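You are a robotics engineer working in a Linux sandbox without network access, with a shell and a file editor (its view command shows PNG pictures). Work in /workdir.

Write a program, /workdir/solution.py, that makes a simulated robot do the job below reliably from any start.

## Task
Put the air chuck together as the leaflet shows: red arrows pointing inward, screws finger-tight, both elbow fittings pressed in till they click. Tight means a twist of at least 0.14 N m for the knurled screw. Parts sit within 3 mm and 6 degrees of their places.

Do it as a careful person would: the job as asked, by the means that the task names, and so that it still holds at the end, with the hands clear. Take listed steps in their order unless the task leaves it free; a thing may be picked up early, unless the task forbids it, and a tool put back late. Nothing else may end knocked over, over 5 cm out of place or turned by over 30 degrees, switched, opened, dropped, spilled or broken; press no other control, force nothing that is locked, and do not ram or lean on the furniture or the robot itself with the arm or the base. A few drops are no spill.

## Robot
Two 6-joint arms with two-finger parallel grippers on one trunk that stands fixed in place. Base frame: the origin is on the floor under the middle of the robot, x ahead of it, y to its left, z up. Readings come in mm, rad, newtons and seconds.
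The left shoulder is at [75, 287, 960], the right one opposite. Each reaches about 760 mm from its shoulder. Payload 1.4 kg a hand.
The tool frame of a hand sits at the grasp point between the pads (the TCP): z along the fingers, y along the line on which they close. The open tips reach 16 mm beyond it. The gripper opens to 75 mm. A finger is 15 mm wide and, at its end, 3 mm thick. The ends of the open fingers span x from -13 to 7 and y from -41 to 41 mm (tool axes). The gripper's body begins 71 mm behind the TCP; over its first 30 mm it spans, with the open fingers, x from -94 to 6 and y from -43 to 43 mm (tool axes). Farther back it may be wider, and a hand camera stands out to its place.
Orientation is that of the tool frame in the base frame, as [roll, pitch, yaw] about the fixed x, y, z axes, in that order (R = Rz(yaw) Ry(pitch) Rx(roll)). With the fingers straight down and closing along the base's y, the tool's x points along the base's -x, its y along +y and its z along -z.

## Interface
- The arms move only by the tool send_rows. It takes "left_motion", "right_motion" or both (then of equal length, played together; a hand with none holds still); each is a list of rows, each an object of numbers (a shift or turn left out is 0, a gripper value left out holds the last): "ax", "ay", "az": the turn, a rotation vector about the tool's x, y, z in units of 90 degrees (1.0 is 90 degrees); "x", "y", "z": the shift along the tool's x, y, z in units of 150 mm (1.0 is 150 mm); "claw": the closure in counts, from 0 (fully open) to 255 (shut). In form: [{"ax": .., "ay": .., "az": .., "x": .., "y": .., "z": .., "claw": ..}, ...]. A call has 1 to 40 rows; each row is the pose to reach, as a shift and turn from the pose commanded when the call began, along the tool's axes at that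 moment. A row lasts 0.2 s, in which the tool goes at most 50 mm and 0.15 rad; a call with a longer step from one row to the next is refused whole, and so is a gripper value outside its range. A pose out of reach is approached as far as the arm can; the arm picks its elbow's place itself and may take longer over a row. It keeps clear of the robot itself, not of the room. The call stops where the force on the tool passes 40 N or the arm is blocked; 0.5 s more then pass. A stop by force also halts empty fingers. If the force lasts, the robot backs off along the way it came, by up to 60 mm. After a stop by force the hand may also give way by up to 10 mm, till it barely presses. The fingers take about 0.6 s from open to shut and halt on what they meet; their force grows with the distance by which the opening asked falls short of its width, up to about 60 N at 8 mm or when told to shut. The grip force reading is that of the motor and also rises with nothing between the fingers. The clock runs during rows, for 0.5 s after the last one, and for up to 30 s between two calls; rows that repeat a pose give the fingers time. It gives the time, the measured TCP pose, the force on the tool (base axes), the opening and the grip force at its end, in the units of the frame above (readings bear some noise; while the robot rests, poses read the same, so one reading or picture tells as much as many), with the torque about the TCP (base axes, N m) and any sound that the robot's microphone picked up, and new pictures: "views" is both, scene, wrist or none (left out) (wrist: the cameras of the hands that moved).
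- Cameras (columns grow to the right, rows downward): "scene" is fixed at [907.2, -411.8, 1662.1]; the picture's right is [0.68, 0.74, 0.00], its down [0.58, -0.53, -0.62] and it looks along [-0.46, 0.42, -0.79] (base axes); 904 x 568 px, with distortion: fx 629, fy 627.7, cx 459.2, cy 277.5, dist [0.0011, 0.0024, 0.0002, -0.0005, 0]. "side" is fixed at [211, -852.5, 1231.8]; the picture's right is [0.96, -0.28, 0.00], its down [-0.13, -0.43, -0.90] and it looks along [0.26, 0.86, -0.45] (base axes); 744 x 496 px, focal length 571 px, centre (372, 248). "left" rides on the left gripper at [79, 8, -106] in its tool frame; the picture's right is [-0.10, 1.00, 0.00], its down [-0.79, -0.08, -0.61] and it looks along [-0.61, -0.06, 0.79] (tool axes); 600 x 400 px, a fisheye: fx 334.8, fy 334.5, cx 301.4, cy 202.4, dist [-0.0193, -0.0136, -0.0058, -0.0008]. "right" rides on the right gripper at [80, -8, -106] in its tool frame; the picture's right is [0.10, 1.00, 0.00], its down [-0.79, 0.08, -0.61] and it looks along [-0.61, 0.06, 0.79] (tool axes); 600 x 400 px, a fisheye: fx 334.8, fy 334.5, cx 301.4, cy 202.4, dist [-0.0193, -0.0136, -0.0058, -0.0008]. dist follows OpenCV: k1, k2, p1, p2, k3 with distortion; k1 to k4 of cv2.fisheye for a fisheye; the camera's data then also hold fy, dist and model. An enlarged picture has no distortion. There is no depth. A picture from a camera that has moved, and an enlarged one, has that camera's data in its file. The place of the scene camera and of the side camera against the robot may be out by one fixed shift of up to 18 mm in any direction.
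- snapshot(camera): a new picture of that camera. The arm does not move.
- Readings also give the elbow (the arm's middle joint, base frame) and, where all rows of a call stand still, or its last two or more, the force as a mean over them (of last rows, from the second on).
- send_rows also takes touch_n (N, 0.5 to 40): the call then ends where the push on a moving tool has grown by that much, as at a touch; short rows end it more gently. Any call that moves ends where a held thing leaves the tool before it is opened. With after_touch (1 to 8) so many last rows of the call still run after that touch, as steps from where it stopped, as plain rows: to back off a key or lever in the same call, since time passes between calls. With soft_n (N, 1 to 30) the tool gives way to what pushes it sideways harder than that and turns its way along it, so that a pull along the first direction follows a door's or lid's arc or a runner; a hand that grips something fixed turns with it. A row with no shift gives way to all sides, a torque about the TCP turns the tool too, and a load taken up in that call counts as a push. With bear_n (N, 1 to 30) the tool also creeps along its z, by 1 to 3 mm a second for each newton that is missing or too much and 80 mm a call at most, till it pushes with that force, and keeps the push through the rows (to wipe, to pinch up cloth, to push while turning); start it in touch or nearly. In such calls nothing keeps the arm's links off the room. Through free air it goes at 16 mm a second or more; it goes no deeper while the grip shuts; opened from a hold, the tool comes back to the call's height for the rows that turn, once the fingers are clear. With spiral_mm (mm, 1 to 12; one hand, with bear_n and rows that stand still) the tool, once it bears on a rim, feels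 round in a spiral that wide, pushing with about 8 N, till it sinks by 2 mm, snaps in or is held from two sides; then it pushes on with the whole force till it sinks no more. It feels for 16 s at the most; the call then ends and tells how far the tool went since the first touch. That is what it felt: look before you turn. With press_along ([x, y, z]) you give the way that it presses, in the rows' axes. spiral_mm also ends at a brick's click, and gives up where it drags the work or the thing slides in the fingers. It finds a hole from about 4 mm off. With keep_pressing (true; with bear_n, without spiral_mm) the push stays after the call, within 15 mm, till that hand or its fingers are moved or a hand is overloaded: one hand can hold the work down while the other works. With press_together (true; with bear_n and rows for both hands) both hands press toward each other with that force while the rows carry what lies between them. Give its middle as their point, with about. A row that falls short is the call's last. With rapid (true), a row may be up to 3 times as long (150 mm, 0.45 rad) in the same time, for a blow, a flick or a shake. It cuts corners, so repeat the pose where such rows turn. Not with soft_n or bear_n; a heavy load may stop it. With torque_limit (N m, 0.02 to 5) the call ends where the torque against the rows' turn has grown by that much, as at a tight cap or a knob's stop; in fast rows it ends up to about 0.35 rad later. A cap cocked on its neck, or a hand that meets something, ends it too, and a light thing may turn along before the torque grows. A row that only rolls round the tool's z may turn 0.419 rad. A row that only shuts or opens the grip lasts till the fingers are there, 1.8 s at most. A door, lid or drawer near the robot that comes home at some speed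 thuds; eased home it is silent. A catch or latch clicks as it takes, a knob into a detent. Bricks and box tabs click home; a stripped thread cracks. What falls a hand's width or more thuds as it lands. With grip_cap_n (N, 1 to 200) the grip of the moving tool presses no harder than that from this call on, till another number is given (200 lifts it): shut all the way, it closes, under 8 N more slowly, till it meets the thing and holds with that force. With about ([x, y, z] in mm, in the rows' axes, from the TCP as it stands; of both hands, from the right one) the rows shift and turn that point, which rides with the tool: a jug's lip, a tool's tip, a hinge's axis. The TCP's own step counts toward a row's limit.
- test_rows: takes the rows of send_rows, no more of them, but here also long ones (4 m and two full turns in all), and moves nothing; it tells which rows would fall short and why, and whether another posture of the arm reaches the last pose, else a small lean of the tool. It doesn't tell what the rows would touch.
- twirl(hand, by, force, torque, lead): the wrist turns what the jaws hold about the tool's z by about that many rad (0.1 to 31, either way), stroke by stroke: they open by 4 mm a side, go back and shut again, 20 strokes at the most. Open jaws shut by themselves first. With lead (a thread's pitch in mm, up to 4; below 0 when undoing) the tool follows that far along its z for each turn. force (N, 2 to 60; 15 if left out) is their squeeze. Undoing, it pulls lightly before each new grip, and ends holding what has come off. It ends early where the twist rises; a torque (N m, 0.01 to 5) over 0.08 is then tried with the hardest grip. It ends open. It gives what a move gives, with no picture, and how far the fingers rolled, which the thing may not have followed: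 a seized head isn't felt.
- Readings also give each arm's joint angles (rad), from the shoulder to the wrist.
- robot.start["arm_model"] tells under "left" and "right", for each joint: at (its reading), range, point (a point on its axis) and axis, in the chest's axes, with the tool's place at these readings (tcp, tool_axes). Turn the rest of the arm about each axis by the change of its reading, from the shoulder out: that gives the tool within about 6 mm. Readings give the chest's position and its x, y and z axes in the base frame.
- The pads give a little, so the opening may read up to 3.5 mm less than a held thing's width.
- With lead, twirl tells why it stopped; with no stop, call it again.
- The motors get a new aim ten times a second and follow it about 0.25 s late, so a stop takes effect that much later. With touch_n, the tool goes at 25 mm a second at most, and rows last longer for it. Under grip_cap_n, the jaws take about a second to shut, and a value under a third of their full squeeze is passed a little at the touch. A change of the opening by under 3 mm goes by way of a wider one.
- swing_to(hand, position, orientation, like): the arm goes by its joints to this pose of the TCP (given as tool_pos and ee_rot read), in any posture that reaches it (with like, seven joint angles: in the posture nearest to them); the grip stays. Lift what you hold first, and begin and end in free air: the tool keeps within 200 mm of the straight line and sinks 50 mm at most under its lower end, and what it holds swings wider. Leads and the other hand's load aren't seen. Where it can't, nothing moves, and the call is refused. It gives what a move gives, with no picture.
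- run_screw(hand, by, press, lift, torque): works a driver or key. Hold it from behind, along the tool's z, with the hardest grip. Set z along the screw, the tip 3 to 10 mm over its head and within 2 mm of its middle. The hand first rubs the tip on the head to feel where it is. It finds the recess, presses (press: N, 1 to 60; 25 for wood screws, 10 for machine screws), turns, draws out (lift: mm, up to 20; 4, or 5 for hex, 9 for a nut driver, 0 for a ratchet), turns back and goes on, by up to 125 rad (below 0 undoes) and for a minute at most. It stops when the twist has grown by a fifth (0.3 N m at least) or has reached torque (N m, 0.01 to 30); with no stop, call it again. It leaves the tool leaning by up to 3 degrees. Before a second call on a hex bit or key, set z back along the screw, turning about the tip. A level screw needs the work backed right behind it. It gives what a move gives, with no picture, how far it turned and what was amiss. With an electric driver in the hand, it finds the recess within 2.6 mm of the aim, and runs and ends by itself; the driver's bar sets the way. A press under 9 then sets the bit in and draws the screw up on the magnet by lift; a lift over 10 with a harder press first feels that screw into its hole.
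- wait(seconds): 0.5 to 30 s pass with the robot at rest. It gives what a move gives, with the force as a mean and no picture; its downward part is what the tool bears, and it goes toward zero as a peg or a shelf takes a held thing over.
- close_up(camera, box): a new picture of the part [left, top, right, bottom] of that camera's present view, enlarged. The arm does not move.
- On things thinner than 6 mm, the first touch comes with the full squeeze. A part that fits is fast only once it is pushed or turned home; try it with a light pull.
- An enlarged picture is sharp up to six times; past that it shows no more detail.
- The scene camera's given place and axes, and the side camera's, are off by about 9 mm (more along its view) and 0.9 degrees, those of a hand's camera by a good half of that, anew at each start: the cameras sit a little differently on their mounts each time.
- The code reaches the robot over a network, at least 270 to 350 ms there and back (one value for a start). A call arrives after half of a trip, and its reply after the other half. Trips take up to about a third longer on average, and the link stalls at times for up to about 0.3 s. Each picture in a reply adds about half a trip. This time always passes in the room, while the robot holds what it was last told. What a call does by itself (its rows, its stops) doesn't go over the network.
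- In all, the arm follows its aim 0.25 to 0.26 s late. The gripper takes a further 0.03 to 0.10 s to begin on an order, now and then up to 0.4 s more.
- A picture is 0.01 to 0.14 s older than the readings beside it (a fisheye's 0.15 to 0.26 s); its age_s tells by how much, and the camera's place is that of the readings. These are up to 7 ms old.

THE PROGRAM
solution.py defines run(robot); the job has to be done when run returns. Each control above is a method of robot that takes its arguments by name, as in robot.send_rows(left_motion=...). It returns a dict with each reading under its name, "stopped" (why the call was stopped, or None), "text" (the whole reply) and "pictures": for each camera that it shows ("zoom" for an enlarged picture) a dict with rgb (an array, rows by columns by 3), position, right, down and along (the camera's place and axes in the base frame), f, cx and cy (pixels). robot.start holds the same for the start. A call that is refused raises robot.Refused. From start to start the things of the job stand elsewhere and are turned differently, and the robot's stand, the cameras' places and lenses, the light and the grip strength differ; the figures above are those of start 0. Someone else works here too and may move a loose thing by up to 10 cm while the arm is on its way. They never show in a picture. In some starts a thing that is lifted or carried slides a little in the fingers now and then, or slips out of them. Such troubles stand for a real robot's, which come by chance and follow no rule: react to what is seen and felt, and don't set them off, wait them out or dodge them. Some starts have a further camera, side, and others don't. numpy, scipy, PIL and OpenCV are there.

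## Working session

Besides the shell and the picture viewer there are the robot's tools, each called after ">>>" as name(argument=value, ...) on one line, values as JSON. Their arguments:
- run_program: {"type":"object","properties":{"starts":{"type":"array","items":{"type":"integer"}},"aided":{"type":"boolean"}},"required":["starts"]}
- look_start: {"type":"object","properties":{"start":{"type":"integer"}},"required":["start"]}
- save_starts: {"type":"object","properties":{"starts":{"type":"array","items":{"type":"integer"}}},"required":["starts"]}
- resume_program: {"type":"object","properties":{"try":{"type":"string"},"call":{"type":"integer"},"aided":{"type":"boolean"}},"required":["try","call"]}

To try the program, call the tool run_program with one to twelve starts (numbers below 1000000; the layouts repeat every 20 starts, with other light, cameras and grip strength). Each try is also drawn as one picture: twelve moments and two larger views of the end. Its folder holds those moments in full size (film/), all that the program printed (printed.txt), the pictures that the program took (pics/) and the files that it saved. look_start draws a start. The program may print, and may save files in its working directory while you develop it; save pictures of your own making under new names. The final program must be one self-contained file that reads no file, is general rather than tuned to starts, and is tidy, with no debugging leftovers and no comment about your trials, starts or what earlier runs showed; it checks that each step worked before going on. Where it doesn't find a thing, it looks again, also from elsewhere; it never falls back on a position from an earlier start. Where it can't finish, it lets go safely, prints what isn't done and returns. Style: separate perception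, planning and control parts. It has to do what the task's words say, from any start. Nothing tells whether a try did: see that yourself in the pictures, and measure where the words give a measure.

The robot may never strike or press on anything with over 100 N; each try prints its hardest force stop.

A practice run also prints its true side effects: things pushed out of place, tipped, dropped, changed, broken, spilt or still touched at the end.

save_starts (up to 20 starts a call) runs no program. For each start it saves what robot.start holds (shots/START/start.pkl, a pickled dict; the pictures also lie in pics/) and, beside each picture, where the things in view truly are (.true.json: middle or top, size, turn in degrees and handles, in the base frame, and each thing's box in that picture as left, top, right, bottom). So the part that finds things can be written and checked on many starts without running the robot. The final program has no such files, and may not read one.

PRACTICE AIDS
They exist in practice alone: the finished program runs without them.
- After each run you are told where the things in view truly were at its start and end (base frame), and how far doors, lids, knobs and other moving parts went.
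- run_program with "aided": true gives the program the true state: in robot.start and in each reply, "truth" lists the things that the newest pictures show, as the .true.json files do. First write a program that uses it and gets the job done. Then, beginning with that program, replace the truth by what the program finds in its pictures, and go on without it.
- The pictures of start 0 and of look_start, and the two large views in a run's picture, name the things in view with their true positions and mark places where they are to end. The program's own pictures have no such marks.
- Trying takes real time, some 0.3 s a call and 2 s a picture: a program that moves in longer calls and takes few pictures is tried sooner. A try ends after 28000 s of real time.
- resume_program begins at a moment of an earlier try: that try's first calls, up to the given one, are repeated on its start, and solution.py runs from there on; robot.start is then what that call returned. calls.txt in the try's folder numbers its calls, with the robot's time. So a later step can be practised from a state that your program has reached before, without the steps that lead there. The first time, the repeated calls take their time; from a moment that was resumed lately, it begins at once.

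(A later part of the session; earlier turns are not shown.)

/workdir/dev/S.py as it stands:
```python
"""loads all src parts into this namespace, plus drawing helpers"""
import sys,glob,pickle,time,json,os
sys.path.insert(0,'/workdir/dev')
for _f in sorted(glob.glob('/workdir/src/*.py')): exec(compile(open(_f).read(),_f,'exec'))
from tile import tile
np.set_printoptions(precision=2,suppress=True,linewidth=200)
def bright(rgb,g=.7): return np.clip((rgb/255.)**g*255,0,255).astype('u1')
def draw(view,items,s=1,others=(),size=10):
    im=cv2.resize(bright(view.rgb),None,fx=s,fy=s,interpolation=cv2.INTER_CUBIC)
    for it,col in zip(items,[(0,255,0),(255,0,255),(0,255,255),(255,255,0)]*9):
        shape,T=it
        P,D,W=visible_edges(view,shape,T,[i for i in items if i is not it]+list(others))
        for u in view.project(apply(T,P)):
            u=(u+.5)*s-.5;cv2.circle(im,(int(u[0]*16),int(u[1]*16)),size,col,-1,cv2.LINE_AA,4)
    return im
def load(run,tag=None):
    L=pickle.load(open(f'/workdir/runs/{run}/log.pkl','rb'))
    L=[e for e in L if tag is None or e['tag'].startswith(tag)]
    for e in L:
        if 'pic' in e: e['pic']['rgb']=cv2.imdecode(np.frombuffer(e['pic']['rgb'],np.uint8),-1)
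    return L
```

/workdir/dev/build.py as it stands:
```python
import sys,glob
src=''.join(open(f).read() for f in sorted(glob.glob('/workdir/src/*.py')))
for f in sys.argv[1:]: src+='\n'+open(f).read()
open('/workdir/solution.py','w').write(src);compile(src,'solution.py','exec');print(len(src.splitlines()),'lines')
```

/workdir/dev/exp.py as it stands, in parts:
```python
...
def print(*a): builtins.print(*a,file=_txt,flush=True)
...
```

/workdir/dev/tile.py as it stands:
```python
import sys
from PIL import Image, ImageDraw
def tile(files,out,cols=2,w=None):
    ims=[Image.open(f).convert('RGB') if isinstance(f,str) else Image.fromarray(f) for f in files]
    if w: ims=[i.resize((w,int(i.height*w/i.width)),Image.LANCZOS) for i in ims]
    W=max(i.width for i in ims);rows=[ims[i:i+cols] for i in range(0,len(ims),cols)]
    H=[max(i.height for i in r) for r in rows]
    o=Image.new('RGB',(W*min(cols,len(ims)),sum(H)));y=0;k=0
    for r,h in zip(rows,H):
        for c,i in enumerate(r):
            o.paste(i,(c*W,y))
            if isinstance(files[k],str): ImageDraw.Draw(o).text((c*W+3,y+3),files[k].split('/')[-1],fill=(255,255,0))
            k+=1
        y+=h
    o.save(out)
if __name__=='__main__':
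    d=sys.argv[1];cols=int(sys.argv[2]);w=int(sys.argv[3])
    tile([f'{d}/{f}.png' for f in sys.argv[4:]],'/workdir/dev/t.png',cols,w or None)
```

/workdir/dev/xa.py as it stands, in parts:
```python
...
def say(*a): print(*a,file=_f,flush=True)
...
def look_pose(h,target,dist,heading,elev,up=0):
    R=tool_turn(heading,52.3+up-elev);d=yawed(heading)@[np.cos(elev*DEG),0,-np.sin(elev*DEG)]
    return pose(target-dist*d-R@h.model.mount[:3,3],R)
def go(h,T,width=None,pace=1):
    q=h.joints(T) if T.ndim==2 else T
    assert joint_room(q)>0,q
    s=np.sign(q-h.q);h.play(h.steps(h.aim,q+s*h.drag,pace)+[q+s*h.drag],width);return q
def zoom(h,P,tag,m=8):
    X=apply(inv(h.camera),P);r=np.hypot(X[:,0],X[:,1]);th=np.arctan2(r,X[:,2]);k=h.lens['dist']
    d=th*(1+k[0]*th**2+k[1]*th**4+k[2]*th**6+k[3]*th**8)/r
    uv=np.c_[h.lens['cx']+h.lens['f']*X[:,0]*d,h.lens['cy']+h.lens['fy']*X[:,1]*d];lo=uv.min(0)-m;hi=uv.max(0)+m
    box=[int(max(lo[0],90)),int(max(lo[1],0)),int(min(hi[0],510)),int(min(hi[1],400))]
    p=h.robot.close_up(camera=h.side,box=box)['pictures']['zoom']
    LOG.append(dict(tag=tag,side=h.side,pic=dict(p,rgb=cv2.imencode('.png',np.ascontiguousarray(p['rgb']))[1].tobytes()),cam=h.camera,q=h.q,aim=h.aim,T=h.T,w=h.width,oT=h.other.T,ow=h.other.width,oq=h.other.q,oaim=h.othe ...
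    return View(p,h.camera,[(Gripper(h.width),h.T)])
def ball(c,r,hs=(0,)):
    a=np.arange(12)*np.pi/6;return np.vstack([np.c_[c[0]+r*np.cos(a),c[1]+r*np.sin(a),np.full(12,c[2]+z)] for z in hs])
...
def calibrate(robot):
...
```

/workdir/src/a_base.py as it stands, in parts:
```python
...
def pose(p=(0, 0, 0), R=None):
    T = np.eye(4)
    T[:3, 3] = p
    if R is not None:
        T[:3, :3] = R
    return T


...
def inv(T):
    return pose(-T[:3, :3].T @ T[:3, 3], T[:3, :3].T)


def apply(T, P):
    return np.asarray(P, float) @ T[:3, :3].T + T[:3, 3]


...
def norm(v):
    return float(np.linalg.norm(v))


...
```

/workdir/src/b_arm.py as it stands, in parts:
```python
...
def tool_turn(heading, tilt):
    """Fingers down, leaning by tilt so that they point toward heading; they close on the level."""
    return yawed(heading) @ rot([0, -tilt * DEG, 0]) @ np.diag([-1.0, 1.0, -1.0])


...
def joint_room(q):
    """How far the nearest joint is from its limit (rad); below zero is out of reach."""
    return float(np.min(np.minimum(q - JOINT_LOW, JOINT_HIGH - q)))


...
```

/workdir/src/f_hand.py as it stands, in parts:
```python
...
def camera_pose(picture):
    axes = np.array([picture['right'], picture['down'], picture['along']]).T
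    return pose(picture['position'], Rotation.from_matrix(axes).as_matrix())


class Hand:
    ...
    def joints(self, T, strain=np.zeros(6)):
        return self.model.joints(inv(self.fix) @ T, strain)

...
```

View /workdir/dev/t.png

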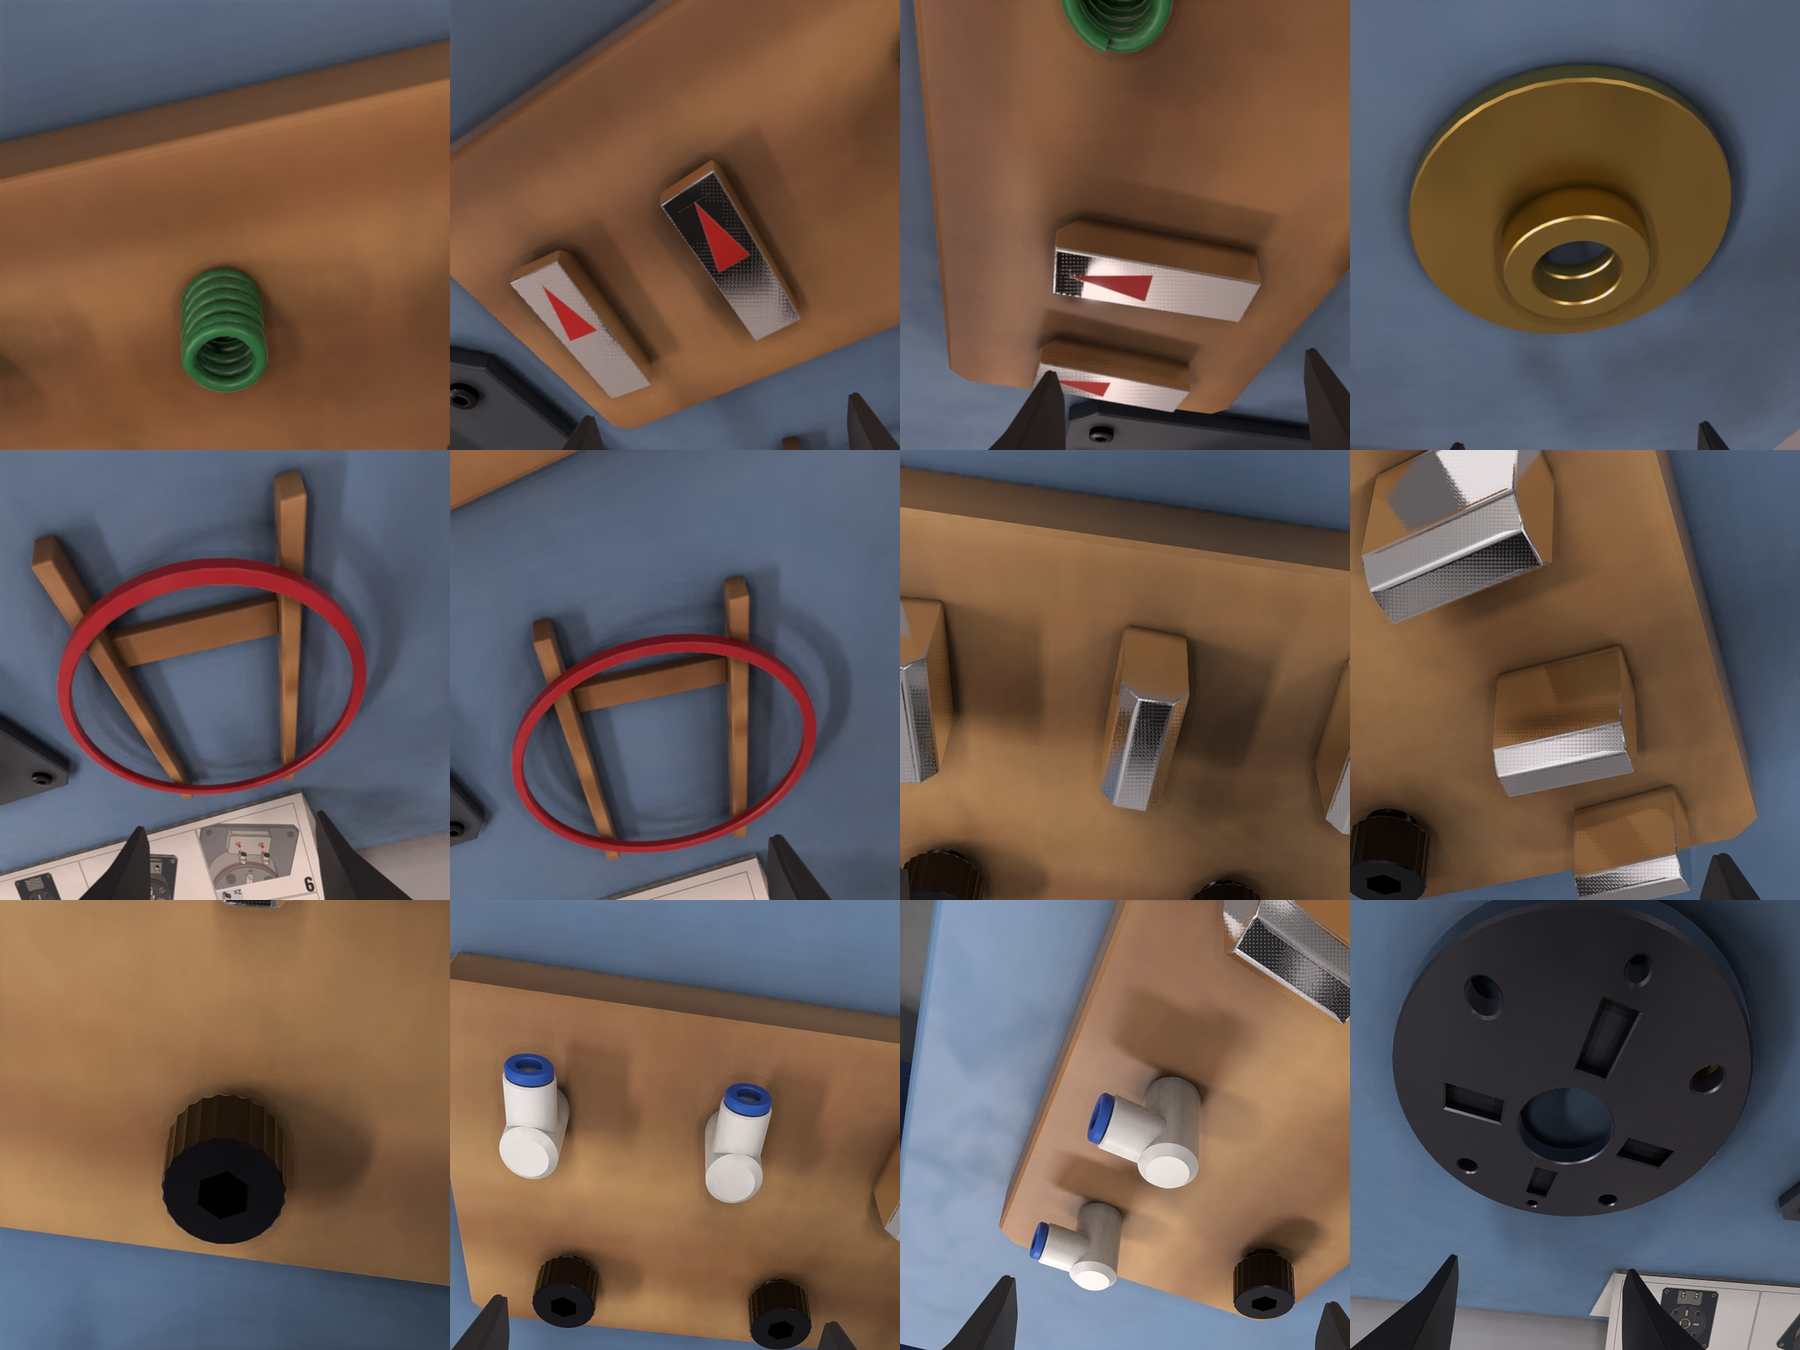

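```bash
cd /workdir; cat > dev/x3.py <<'E'
def szoom(robot,cam,P,tag):
    p=robot.start['pictures'][cam];X=apply(inv(camera_pose(p)),P);uv=X[:,:2]/X[:,2:]*p['f']+[p['cx'],p['cy']];H,W=p['rgb'].shape[:2]
    box=[int(max(uv[:,0].min(),0)),int(max(uv[:,1].min(),0)),int(min(uv[:,0].max(),W)),int(min(uv[:,1].max(),H))]
    z=robot.close_up(camera=cam,box=box)['pictures']['zoom']
    LOG.append(dict(tag=tag,side=cam,pic=dict(z,rgb=cv2.imencode('.png',np.ascontiguousarray(z['rgb']))[1].tobytes()),cam=camera_pose(z),w=0,T=pose((0,0,3000))))
def exp(robot):
    tr=robot.start['truth'];LOG.append(dict(tag='truth',truth=tr))
    L,R,C=calibrate(robot);LOG.append(dict(tag='calib',body=C.body))
    things=tr['things'] if isinstance(tr,dict) and 'things' in tr else tr
    if isinstance(things,dict): things=[t for k in things for t in things[k]]
    def of(n): 
        o=[]
        for t in things:
            if n in t['name'] and all(norm(np.array(t['centre'])-u)>3 for u in o): o.append(np.array(t['centre']))
        return sorted(o,key=lambda c:-c[1])
    for h in(L,R): go(h,pose((330,h.linkage.sign*300,960),tool_turn(0,12)))
    for h in(L,R): zoom(h,ball((520,h.linkage.sign*300,750),220),'survey')
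    for h in(L,R): go(h,pose((250,h.linkage.sign*300,980),tool_turn(0,0)))
    for tag,c,r in(('sbody',(560,0,780),130),('sleft',(520,300,750),230),('sright',(500,-300,750),230)): szoom(robot,'scene',ball(c,r),tag)
    b=of('block');el=b[-1]+(b[-1]-b[-2])*1.0
    for h,jobs in((L,[('spring',of('spring')[1],22),('slide',of('slide')[0],42),('piston',of('piston')[0],62),('ring',of('ring')[0],90)]),
                  (R,[('block',b[1],28),('block',b[2],28),('screw',of('screw')[1],24),('elbow',el,32),('cover',of('cover')[0],88)])):
        g=h.linkage.sign
        for tag,c,r in jobs:
            n=0
            for hd,el_ in((-80,40),(-40,65),(0,45),(0,75),(35,30),(70,55),(-55,30),(10,30),(30,45)):
                for e in(el_,el_-10,el_-20):
                    T=look_pose(h,c,190+r*.6,hd*g,e,22)
                    if e>24 and joint_room(h.joints(T))>0.03 and apply(T,[0,0,16])[2]>825 and apply(T,[100,0,-106])[2]>840: break
                else: continue
                if n>=5: break
                go(h,T);zoom(h,ball(c,r,(-12,12)),tag,4);LOG[-1]['c']=c;n+=1
            say(tag,n)
        go(h,pose((330,g*300,960),tool_turn(0,0)))
E
python dev/build.py dev/xa.py dev/x3.py; python - <<'E'
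import json
for s in range(20):
    j=json.load(open(f'/workdir/shots/{s}/pics/000_scene.json'));t=json.load(open(f'/workdir/shots/{s}/pics/000_scene.true.json'))['things']
    import os
    print(s,j['position'],len(t),min(x['box'][0] for x in t),min(x['box'][1] for x in t),max(x['box'][2] for x in t),max(x['box'][3] for x in t),os.path.exists(f'/workdir/shots/{s}/pics/000_side.json'))
E
```

```text
769 lines
0 [907.2, -411.8, 1662.1] 16 235 179 709 517 True
1 [249.0, 17.5, 1894.4] 16 163 126 706 377 True
2 [696.2, -520.7, 1731.6] 16 335 142 621 509 True
3 [178.8, 821.6, 1416.0] 16 216 146 597 490 True
4 [910.6, -512.2, 1624.6] 16 234 179 676 528 True
5 [824.7, -529.1, 1626.9] 16 310 166 669 528 True
6 [5.4, -953.7, 1673.8] 16 349 169 646 461 True
7 [120.3, 872.3, 1201.6] 16 157 244 662 532 True
8 [-69.7, 1020.5, 1563.4] 16 249 201 580 468 True
9 [865.2, -946.1, 1735.4] 16 363 184 654 486 True
10 [35.3, 728.4, 1389.8] 16 232 188 683 509 True
11 [908.2, -470.4, 1658.4] 16 215 169 677 560 True
12 [560.5, -775.5, 1557.9] 16 372 167 596 516 True
13 [651.2, -685.0, 1548.9] 16 385 161 648 514 True
14 [868.0, -650.9, 1469.9] 16 212 180 669 548 True
15 [614.8, 1158.9, 1554.4] 16 297 163 528 474 TrueTraceback (most recent call last):
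  File "<stdin>", line 5, in <module>
  File "<stdin>", line 5, in <genexpr>
KeyError: 'box'
```

>>> run_program(starts=[3,5,6], aided=true)

```text
start 3: the program ran to its end; ended at 245 s after 137 calls; force stops 0; side effects: none; picture: runs/011_start3/film.png
truly, at the start (base frame, mm): green spring middle [382.0, 425.0, 768.0], turned -87.0 degrees; green spring middle [384.0, 370.0, 768.0], turned -87.0 degrees; green spring middle [387.0, 315.0, 768.0], turned -87.0 degrees; bronze piston middle [689.0, 373.0, 748.0], turned -81.0 degrees; wedge slide middle [414.0, 257.0, 764.0], turned 7.0 degrees; wedge slide middle [416.0, 205.0, 764.0], turned -1.0 degrees; red seal ring middle [622.0, 204.0, 757.0], turned -101.0 degrees; chuck cover middle [638.0, -250.0, 759.0], turned -76.0 degrees; locating block middle [383.0, -186.0, 769.0], turned 11.0 degrees; locating block middle [390.0, -229.0, 769.0], turned 5.0 degrees; locating block middle [396.0, -273.0, 769.0], turned 11.0 degrees; locating block middle [402.0, -317.0, 770.0], turned 5.0 degrees; knurled screw middle [441.0, -193.0, 761.0], turned -82.0 degrees; knurled screw middle [451.0, -262.0, 761.0], turned -82.0 degrees; knurled screw middle [461.0, -331.0, 761.0], turned -82.0 degrees; knurled screw middle [471.0, -401.0, 761.0], turned -82.0 degrees
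truly, at the end (base frame, mm): green spring middle [382.0, 425.0, 768.0], turned -87.0 degrees; green spring middle [384.0, 370.0, 768.0], turned -87.0 degrees; green spring middle [387.0, 315.0, 768.0], turned -87.0 degrees; bronze piston middle [689.0, 373.0, 748.0], turned -81.0 degrees; wedge slide middle [414.0, 257.0, 764.0], turned 7.0 degrees; wedge slide middle [416.0, 205.0, 764.0], turned -1.0 degrees; red seal ring middle [622.0, 204.0, 757.0], turned -101.0 degrees; chuck cover middle [638.0, -250.0, 759.0], turned -76.0 degrees; locating block middle [383.0, -186.0, 769.0], turned 11.0 degrees; locating block middle [390.0, -229.0, 769.0], turned 5.0 degrees; locating block middle [396.0, -273.0, 769.0], turned 11.0 degrees; locating block middle [402.0, -317.0, 770.0], turned 5.0 degrees; knurled screw middle [441.0, -193.0, 761.0], turned -82.0 degrees; knurled screw middle [451.0, -262.0, 761.0], turned -82.0 degrees; knurled screw middle [461.0, -331.0, 761.0], turned -82.0 degrees; knurled screw middle [471.0, -401.0, 761.0], turned -82.0 degrees

start 5: the program ran to its end; ended at 253 s after 139 calls; force stops 0; side effects: none; picture: runs/011_start5/film.png
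truly, at the start (base frame, mm): green spring middle [386.0, 424.0, 768.0], turned -90.0 degrees; green spring middle [385.0, 369.0, 768.0], turned -90.0 degrees; green spring middle [385.0, 314.0, 768.0], turned -90.0 degrees; bronze piston middle [553.0, 417.0, 748.0], turned -127.0 degrees; wedge slide middle [409.0, 254.0, 764.0], turned 4.0 degrees; wedge slide middle [409.0, 202.0, 764.0], turned -4.0 degrees; red seal ring middle [609.0, 217.0, 757.0], turned -98.0 degrees; chuck cover middle [604.0, -233.0, 759.0], turned -85.0 degrees; locating block middle [393.0, -174.0, 769.0], turned 4.0 degrees; locating block middle [394.0, -218.0, 769.0], turned -2.0 degrees; locating block middle [395.0, -262.0, 769.0], turned 4.0 degrees; locating block middle [396.0, -306.0, 770.0], turned -2.0 degrees; knurled screw middle [449.0, -188.0, 761.0], turned -89.0 degrees; knurled screw middle [451.0, -258.0, 761.0], turned -89.0 degrees; knurled screw middle [452.0, -328.0, 761.0], turned -89.0 degrees; knurled screw middle [454.0, -398.0, 761.0], turned -89.0 degrees
truly, at the end (base frame, mm): green spring middle [386.0, 424.0, 768.0], turned -90.0 degrees; green spring middle [385.0, 369.0, 768.0], turned -90.0 degrees; green spring middle [445.0, 319.0, 768.0], turned -83.0 degrees; bronze piston middle [553.0, 417.0, 748.0], turned -127.0 degrees; wedge slide middle [409.0, 254.0, 764.0], turned 4.0 degrees; wedge slide middle [409.0, 202.0, 764.0], turned -4.0 degrees; red seal ring middle [609.0, 217.0, 757.0], turned -98.0 degrees; chuck cover middle [604.0, -233.0, 759.0], turned -85.0 degrees; locating block middle [393.0, -174.0, 769.0], turned 4.0 degrees; locating block middle [394.0, -218.0, 769.0], turned -2.0 degrees; locating block middle [395.0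, -262.0, 769.0], turned 4.0 degrees; locating block middle [396.0, -306.0, 770.0], turned -2.0 degrees; knurled screw middle [449.0, -188.0, 761.0], turned -89.0 degrees; knurled screw middle [451.0, -258.0, 761.0], turned -89.0 degrees; knurled screw middle [452.0, -328.0, 761.0], turned -89.0 degrees; knurled screw middle [454.0, -398.0, 761.0], turned -89.0 degrees

start 6: the program ran to its end; ended at 253 s after 137 calls; force stops 0; side effects: none; picture: runs/011_start6/film.png
truly, at the start (base frame, mm): green spring middle [427.0, 385.0, 768.0], turned -100.0 degrees; green spring middle [418.0, 331.0, 768.0], turned -100.0 degrees; green spring middle [408.0, 276.0, 768.0], turned -100.0 degrees; bronze piston middle [675.0, 409.0, 748.0], turned -86.0 degrees; wedge slide middle [422.0, 213.0, 764.0], turned -6.0 degrees; wedge slide middle [413.0, 162.0, 764.0], turned -14.0 degrees; red seal ring middle [637.0, 213.0, 757.0], turned -81.0 degrees; chuck cover middle [611.0, -258.0, 759.0], turned -69.0 degrees; locating block middle [386.0, -159.0, 769.0], turned 8.0 degrees; locating block middle [390.0, -203.0, 769.0], turned 2.0 degrees; locating block middle [394.0, -247.0, 769.0], turned 8.0 degrees; locating block middle [397.0, -291.0, 770.0], turned 2.0 degrees; knurled screw middle [443.0, -170.0, 761.0], turned -85.0 degrees; knurled screw middle [449.0, -239.0, 761.0], turned -85.0 degrees; knurled screw middle [455.0, -309.0, 761.0], turned -85.0 degrees; knurled screw middle [461.0, -379.0, 761.0], turned -85.0 degrees
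truly, at the end (base frame, mm): green spring middle [427.0, 385.0, 768.0], turned -100.0 degrees; green spring middle [418.0, 331.0, 768.0], turned -100.0 degrees; green spring middle [408.0, 276.0, 768.0], turned -100.0 degrees; bronze piston middle [675.0, 409.0, 748.0], turned -86.0 degrees; wedge slide middle [422.0, 213.0, 764.0], turned -6.0 degrees; wedge slide middle [413.0, 162.0, 764.0], turned -14.0 degrees; red seal ring middle [637.0, 213.0, 757.0], turned -81.0 degrees; chuck cover middle [611.0, -258.0, 759.0], turned -69.0 degrees; locating block middle [386.0, -159.0, 769.0], turned 8.0 degrees; locating block middle [390.0, -203.0, 769.0], turned 2.0 degrees; locating block middle [394.0, -247.0, 769.0], turned 8.0 degrees; locating block middle [397.0, -291.0, 770.0], turned 2.0 degrees; knurled screw middle [443.0, -170.0, 761.0], turned -85.0 degrees; knurled screw middle [449.0, -239.0, 761.0], turned -85.0 degrees; knurled screw middle [455.0, -309.0, 761.0], turned -85.0 degrees; knurled screw middle [461.0, -379.0, 761.0], turned -85.0 degrees
```

```bash
cd /workdir; grep -v "^body\|^tips" runs/011_start3/log.txt; cat > dev/v6.py <<'E'
from S import *
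ims=[]
for r in('011_start3','011_start5','011_start6'):
    L=load(r);ims+=[e['pic']['rgb'] for e in L if e['tag'] in('survey','sleft','sright')]
tile(ims,'/workdir/dev/t.png',4,420)
E
python dev/v6.py
```

```text
[ 38.2   12.33 -17.93 -55.67   9.06 -36.55   0.    -0.57   0.51   5.65   6.54   3.     3.89   1.     0.76   0.15   2.34   0.68  -1.52   1.31  18.6    8.04  -0.4    7.08]
[-27.67  10.37 -11.73  24.25  36.85   6.24   0.    -0.07   0.72   6.61   6.11   3.     2.96   1.84   0.28   0.63   2.1    1.47   5.72  -5.3    4.9    3.76   4.    -2.79]
[570.88 -19.39 800.78  -0.04]
spring 5
slide 5
piston 4
ring 5
block 5
block 5
screw 5
elbow 5
cover 5
```

View /workdir/dev/t.png

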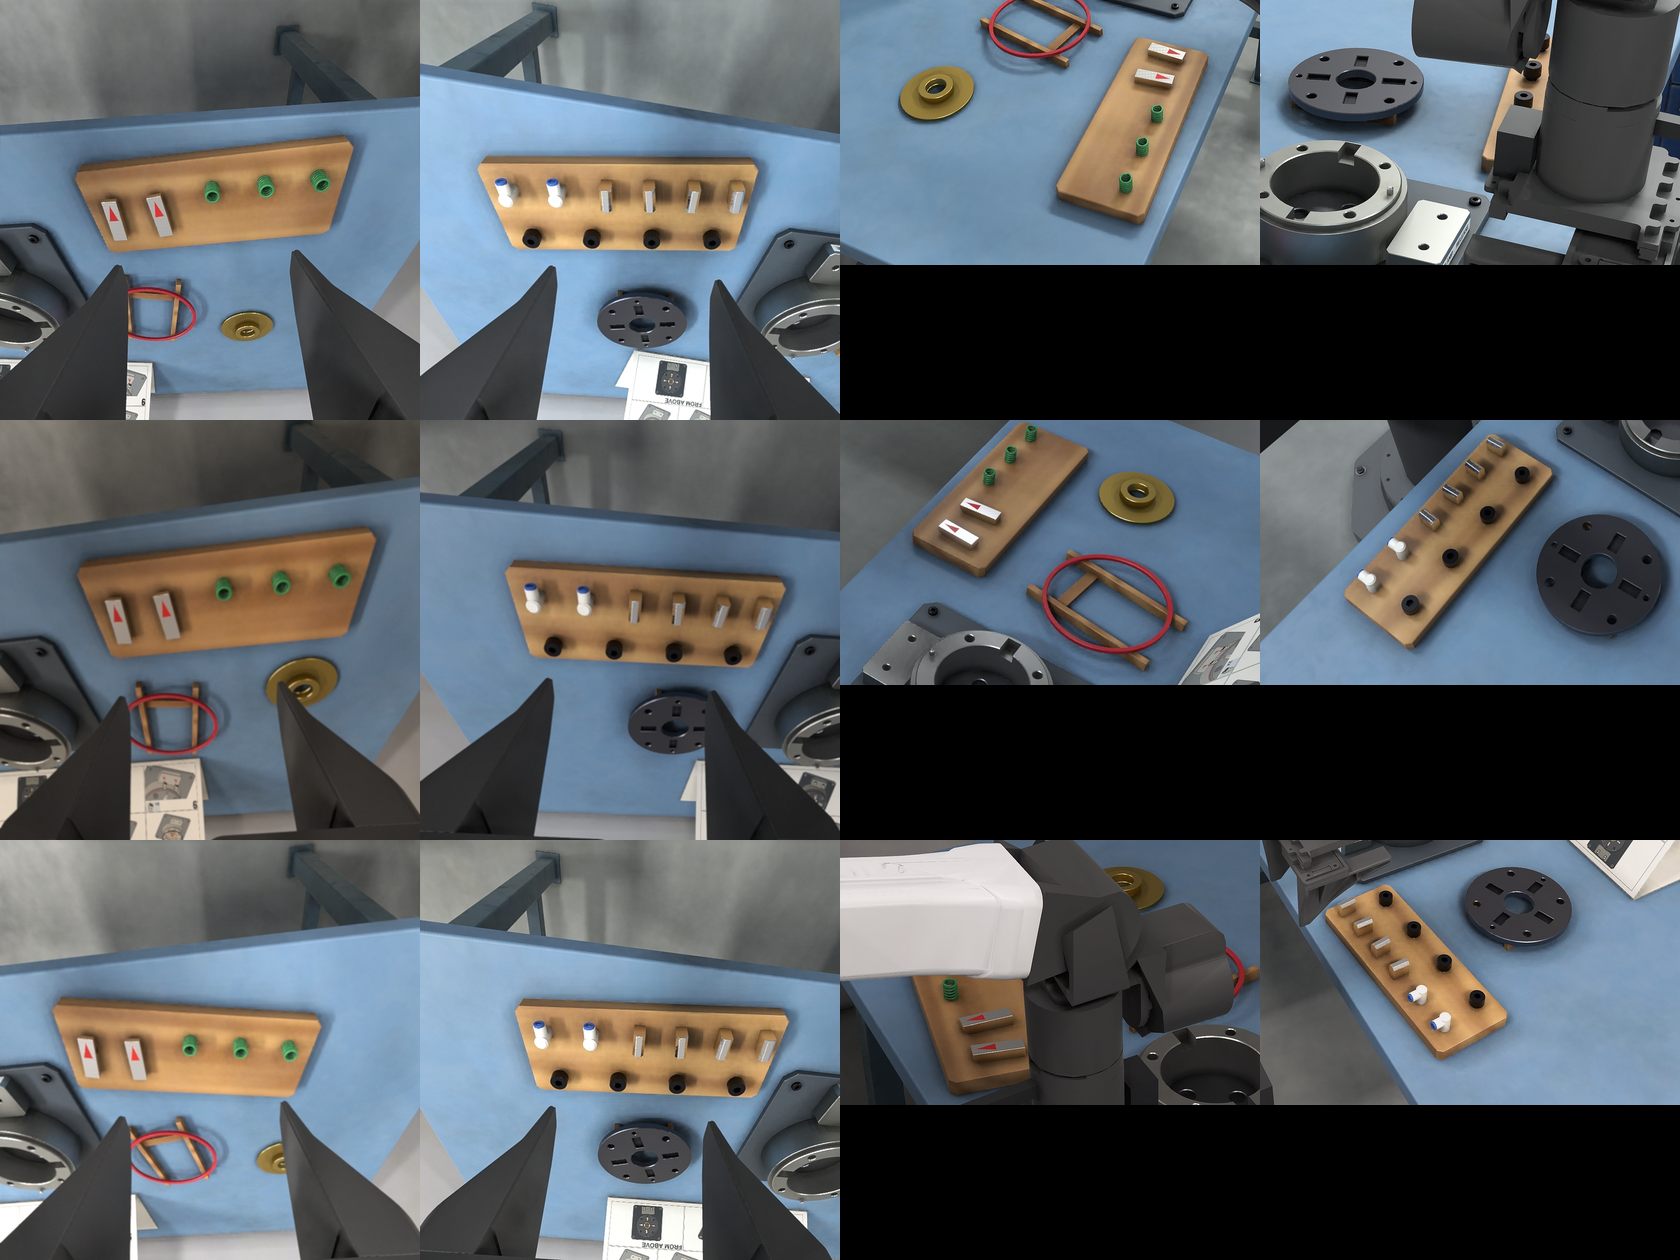

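```bash
cd /workdir; head -22 runs/011_start3/log.txt; for s in 5 6; do grep -v "^body" runs/011_start$s/log.txt | head -8; done; cat > dev/v6.py <<'E'
from S import *
ims=[]
for r in('011_start3','011_start5','011_start6'):
    L=load(r);ims+=[e['pic']['rgb'] for e in L if e['tag'] in('own',)]
tile(ims,'/workdir/dev/t.png',4,350)
E
python dev/v6.py
```

```text
tips left 75 0.9686259525270827 [ 11.53   2.49 -14.31   0.17  -0.74   0.16]
tips left 25 0.8531746916323475 [ 11.41   2.58 -14.38   0.32  -0.71   0.3 ]
body left share 0.88 err [-5.33 -8.75  8.01] [-0.74 -4.35 -1.62]
body left share 0.88 err [-1.56  2.45  2.96] [-0.55 -1.52  0.38]
body left share 0.90 err [ 0.12  0.58 -0.39] [-0.21  0.01 -0.07]
body left share 0.87 err [0.65 0.33 1.44] [ 0.01 -0.12 -0.04]
body left share 0.92 err [-0.07 -0.72  0.1 ] [ 0.1  -0.08  0.07]
body left share 0.90 err [ 0.16  1.29 -0.34] [ 0.13 -0.06 -0.01]
tips right 75 1.0037349244263403 [-2.25 -6.03 -7.45  0.17 -0.57  0.12]
tips right 25 0.9477828358696968 [-2.2  -6.02 -7.36  0.2  -0.59  0.15]
body right share 0.89 err [18.98 -1.82  0.63] [-2.03 -0.3  -1.06]
body right share 0.85 err [-0.32  0.46  1.74] [ 0.3  -0.34 -0.05]
body right share 0.90 err [ 0.49  0.68 -0.65] [-0.43 -0.08  0.16]
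body right share 0.87 err [ 0.49 -0.97 -0.  ] [-0.08  0.03 -0.07]
body right share 0.92 err [ 0.75 -0.57  0.5 ] [-0.05 -0.04 -0.07]
body right share 0.89 err [-0.4   0.29 -0.52] [ 0.04 -0.07 -0.06]
[ 38.2   12.33 -17.93 -55.67   9.06 -36.55   0.    -0.57   0.51   5.65   6.54   3.     3.89   1.     0.76   0.15   2.34   0.68  -1.52   1.31  18.6    8.04  -0.4    7.08]
[-27.67  10.37 -11.73  24.25  36.85   6.24   0.    -0.07   0.72   6.61   6.11   3.     2.96   1.84   0.28   0.63   2.1    1.47   5.72  -5.3    4.9    3.76   4.    -2.79]
[570.88 -19.39 800.78  -0.04]
spring 5
slide 5
piston 4
tips left 75 0.9602288212803832 [-5.77 -0.57  3.38  0.46 -0.44 -0.18]
tips left 25 0.908889190669303 [-5.8  -0.61  3.31  0.35 -0.39 -0.25]
tips right 75 0.9666395858692739 [-0.1  -7.46 -2.43  0.47 -0.4  -0.26]
tips right 25 0.9330066589301841 [-0.13 -7.48 -2.48  0.42 -0.32 -0.31]
[-4.01 -2.46 15.97 31.86 49.01 62.21  0.   -0.14  1.    6.46  6.21  3.    3.13  1.98  0.09 -0.59  1.35  0.35  0.19 -2.59 -6.03 -0.35 -1.91  5.62]
[ -2.94   1.69   4.67   7.77 -33.98  10.68   0.    -0.21   1.37   6.83   6.13   3.     2.41   2.27   0.29  -0.16   1.17   0.15   6.63  -1.29   2.39  -2.32   6.18   4.16]
[557.52   6.96 801.05   0.01]
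spring 5
tips left 75 1.0008857805933538 [-2.32 -4.25 -0.34  0.31  0.02 -0.19]
tips left 25 0.9502879065508808 [-2.18 -4.41 -0.26 -0.03 -0.03 -0.48]
tips right 75 1.0165974445639065 [-8.21 -1.15  1.25 -0.41 -0.64  0.15]
tips right 25 0.9483772525772625 [-8.14 -1.18  1.38 -0.48 -0.72  0.1 ]
[  13.9     6.29    2.71  -26.94   15.85 -102.55    0.     -0.6     0.88    6.57    5.76    3.      2.6     2.02    0.68    0.23    2.17    0.27    4.56   -3.35   -1.18   -9.3    -4.17   13.64]
[ 11.79   6.21  -8.6   -3.71  32.07 -57.08   0.     0.07   1.     6.46   6.39   3.     3.21   1.4    0.64   1.13   1.85   0.75   2.51  -4.08  -5.81   9.67  -3.65 -10.22]
[564.93  -1.85 799.82  -0.  ]
spring 5
```

View /workdir/dev/t.png

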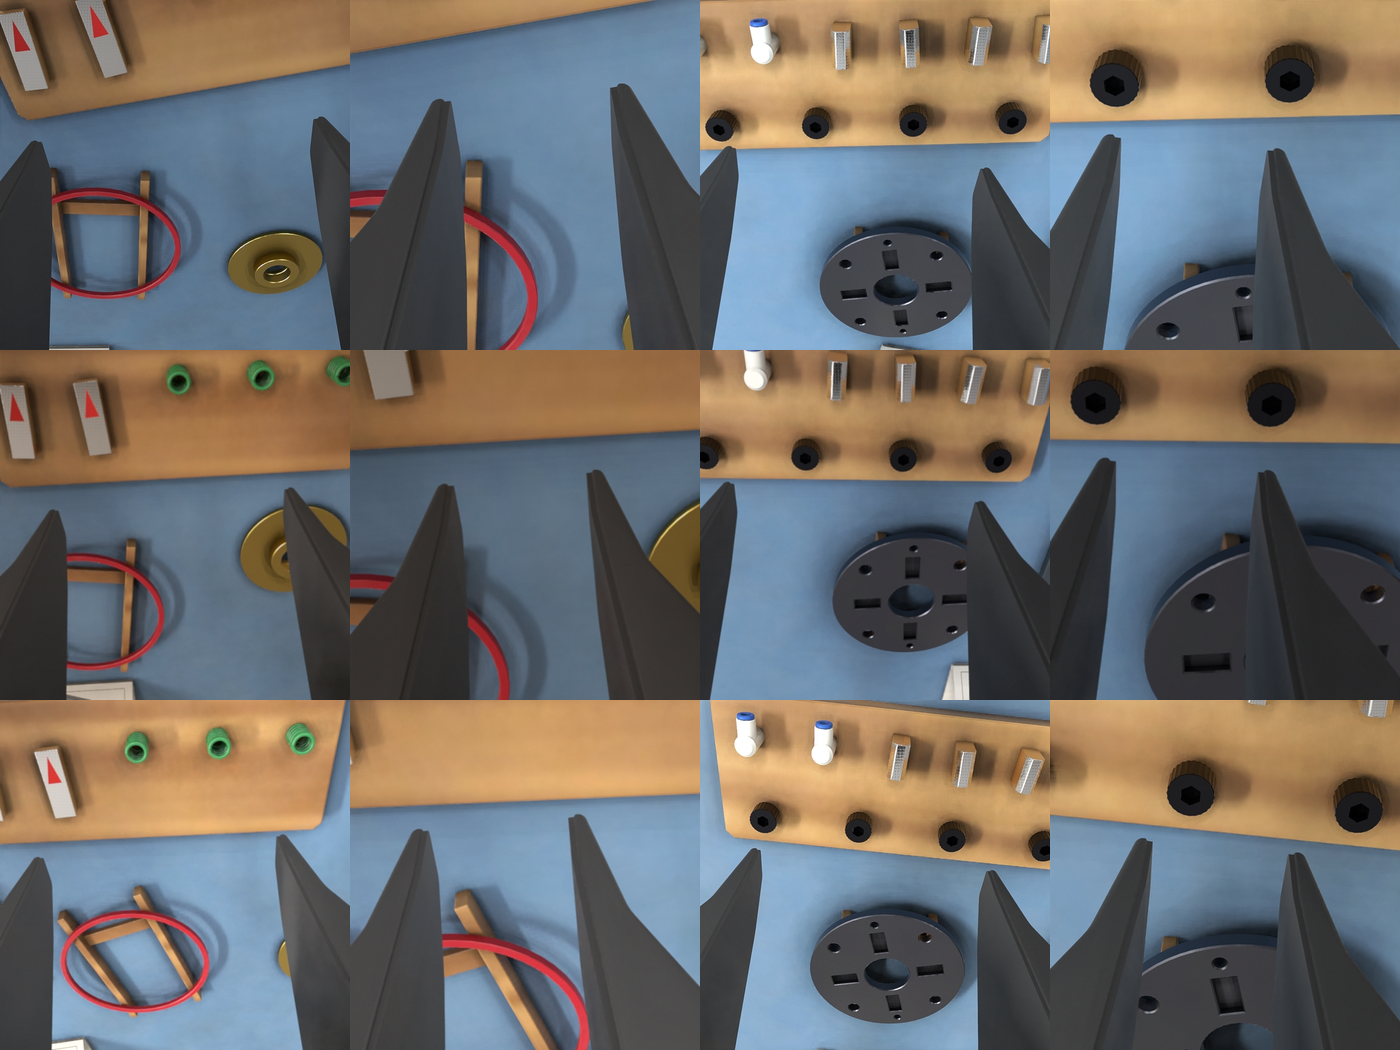

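```bash
cd /workdir
cat > dev/v6.py <<'E'
from S import *
L=load('011_start3')
ims=[e['pic']['rgb'] for t in('spring','slide','block','screw','elbow') for e in [e for e in L if e['tag']==t][:5]]
tile([bright(i,.8) for i in ims],'/workdir/dev/t.png',5,380)
E
python dev/v6.py
```

```text
(no output)
```

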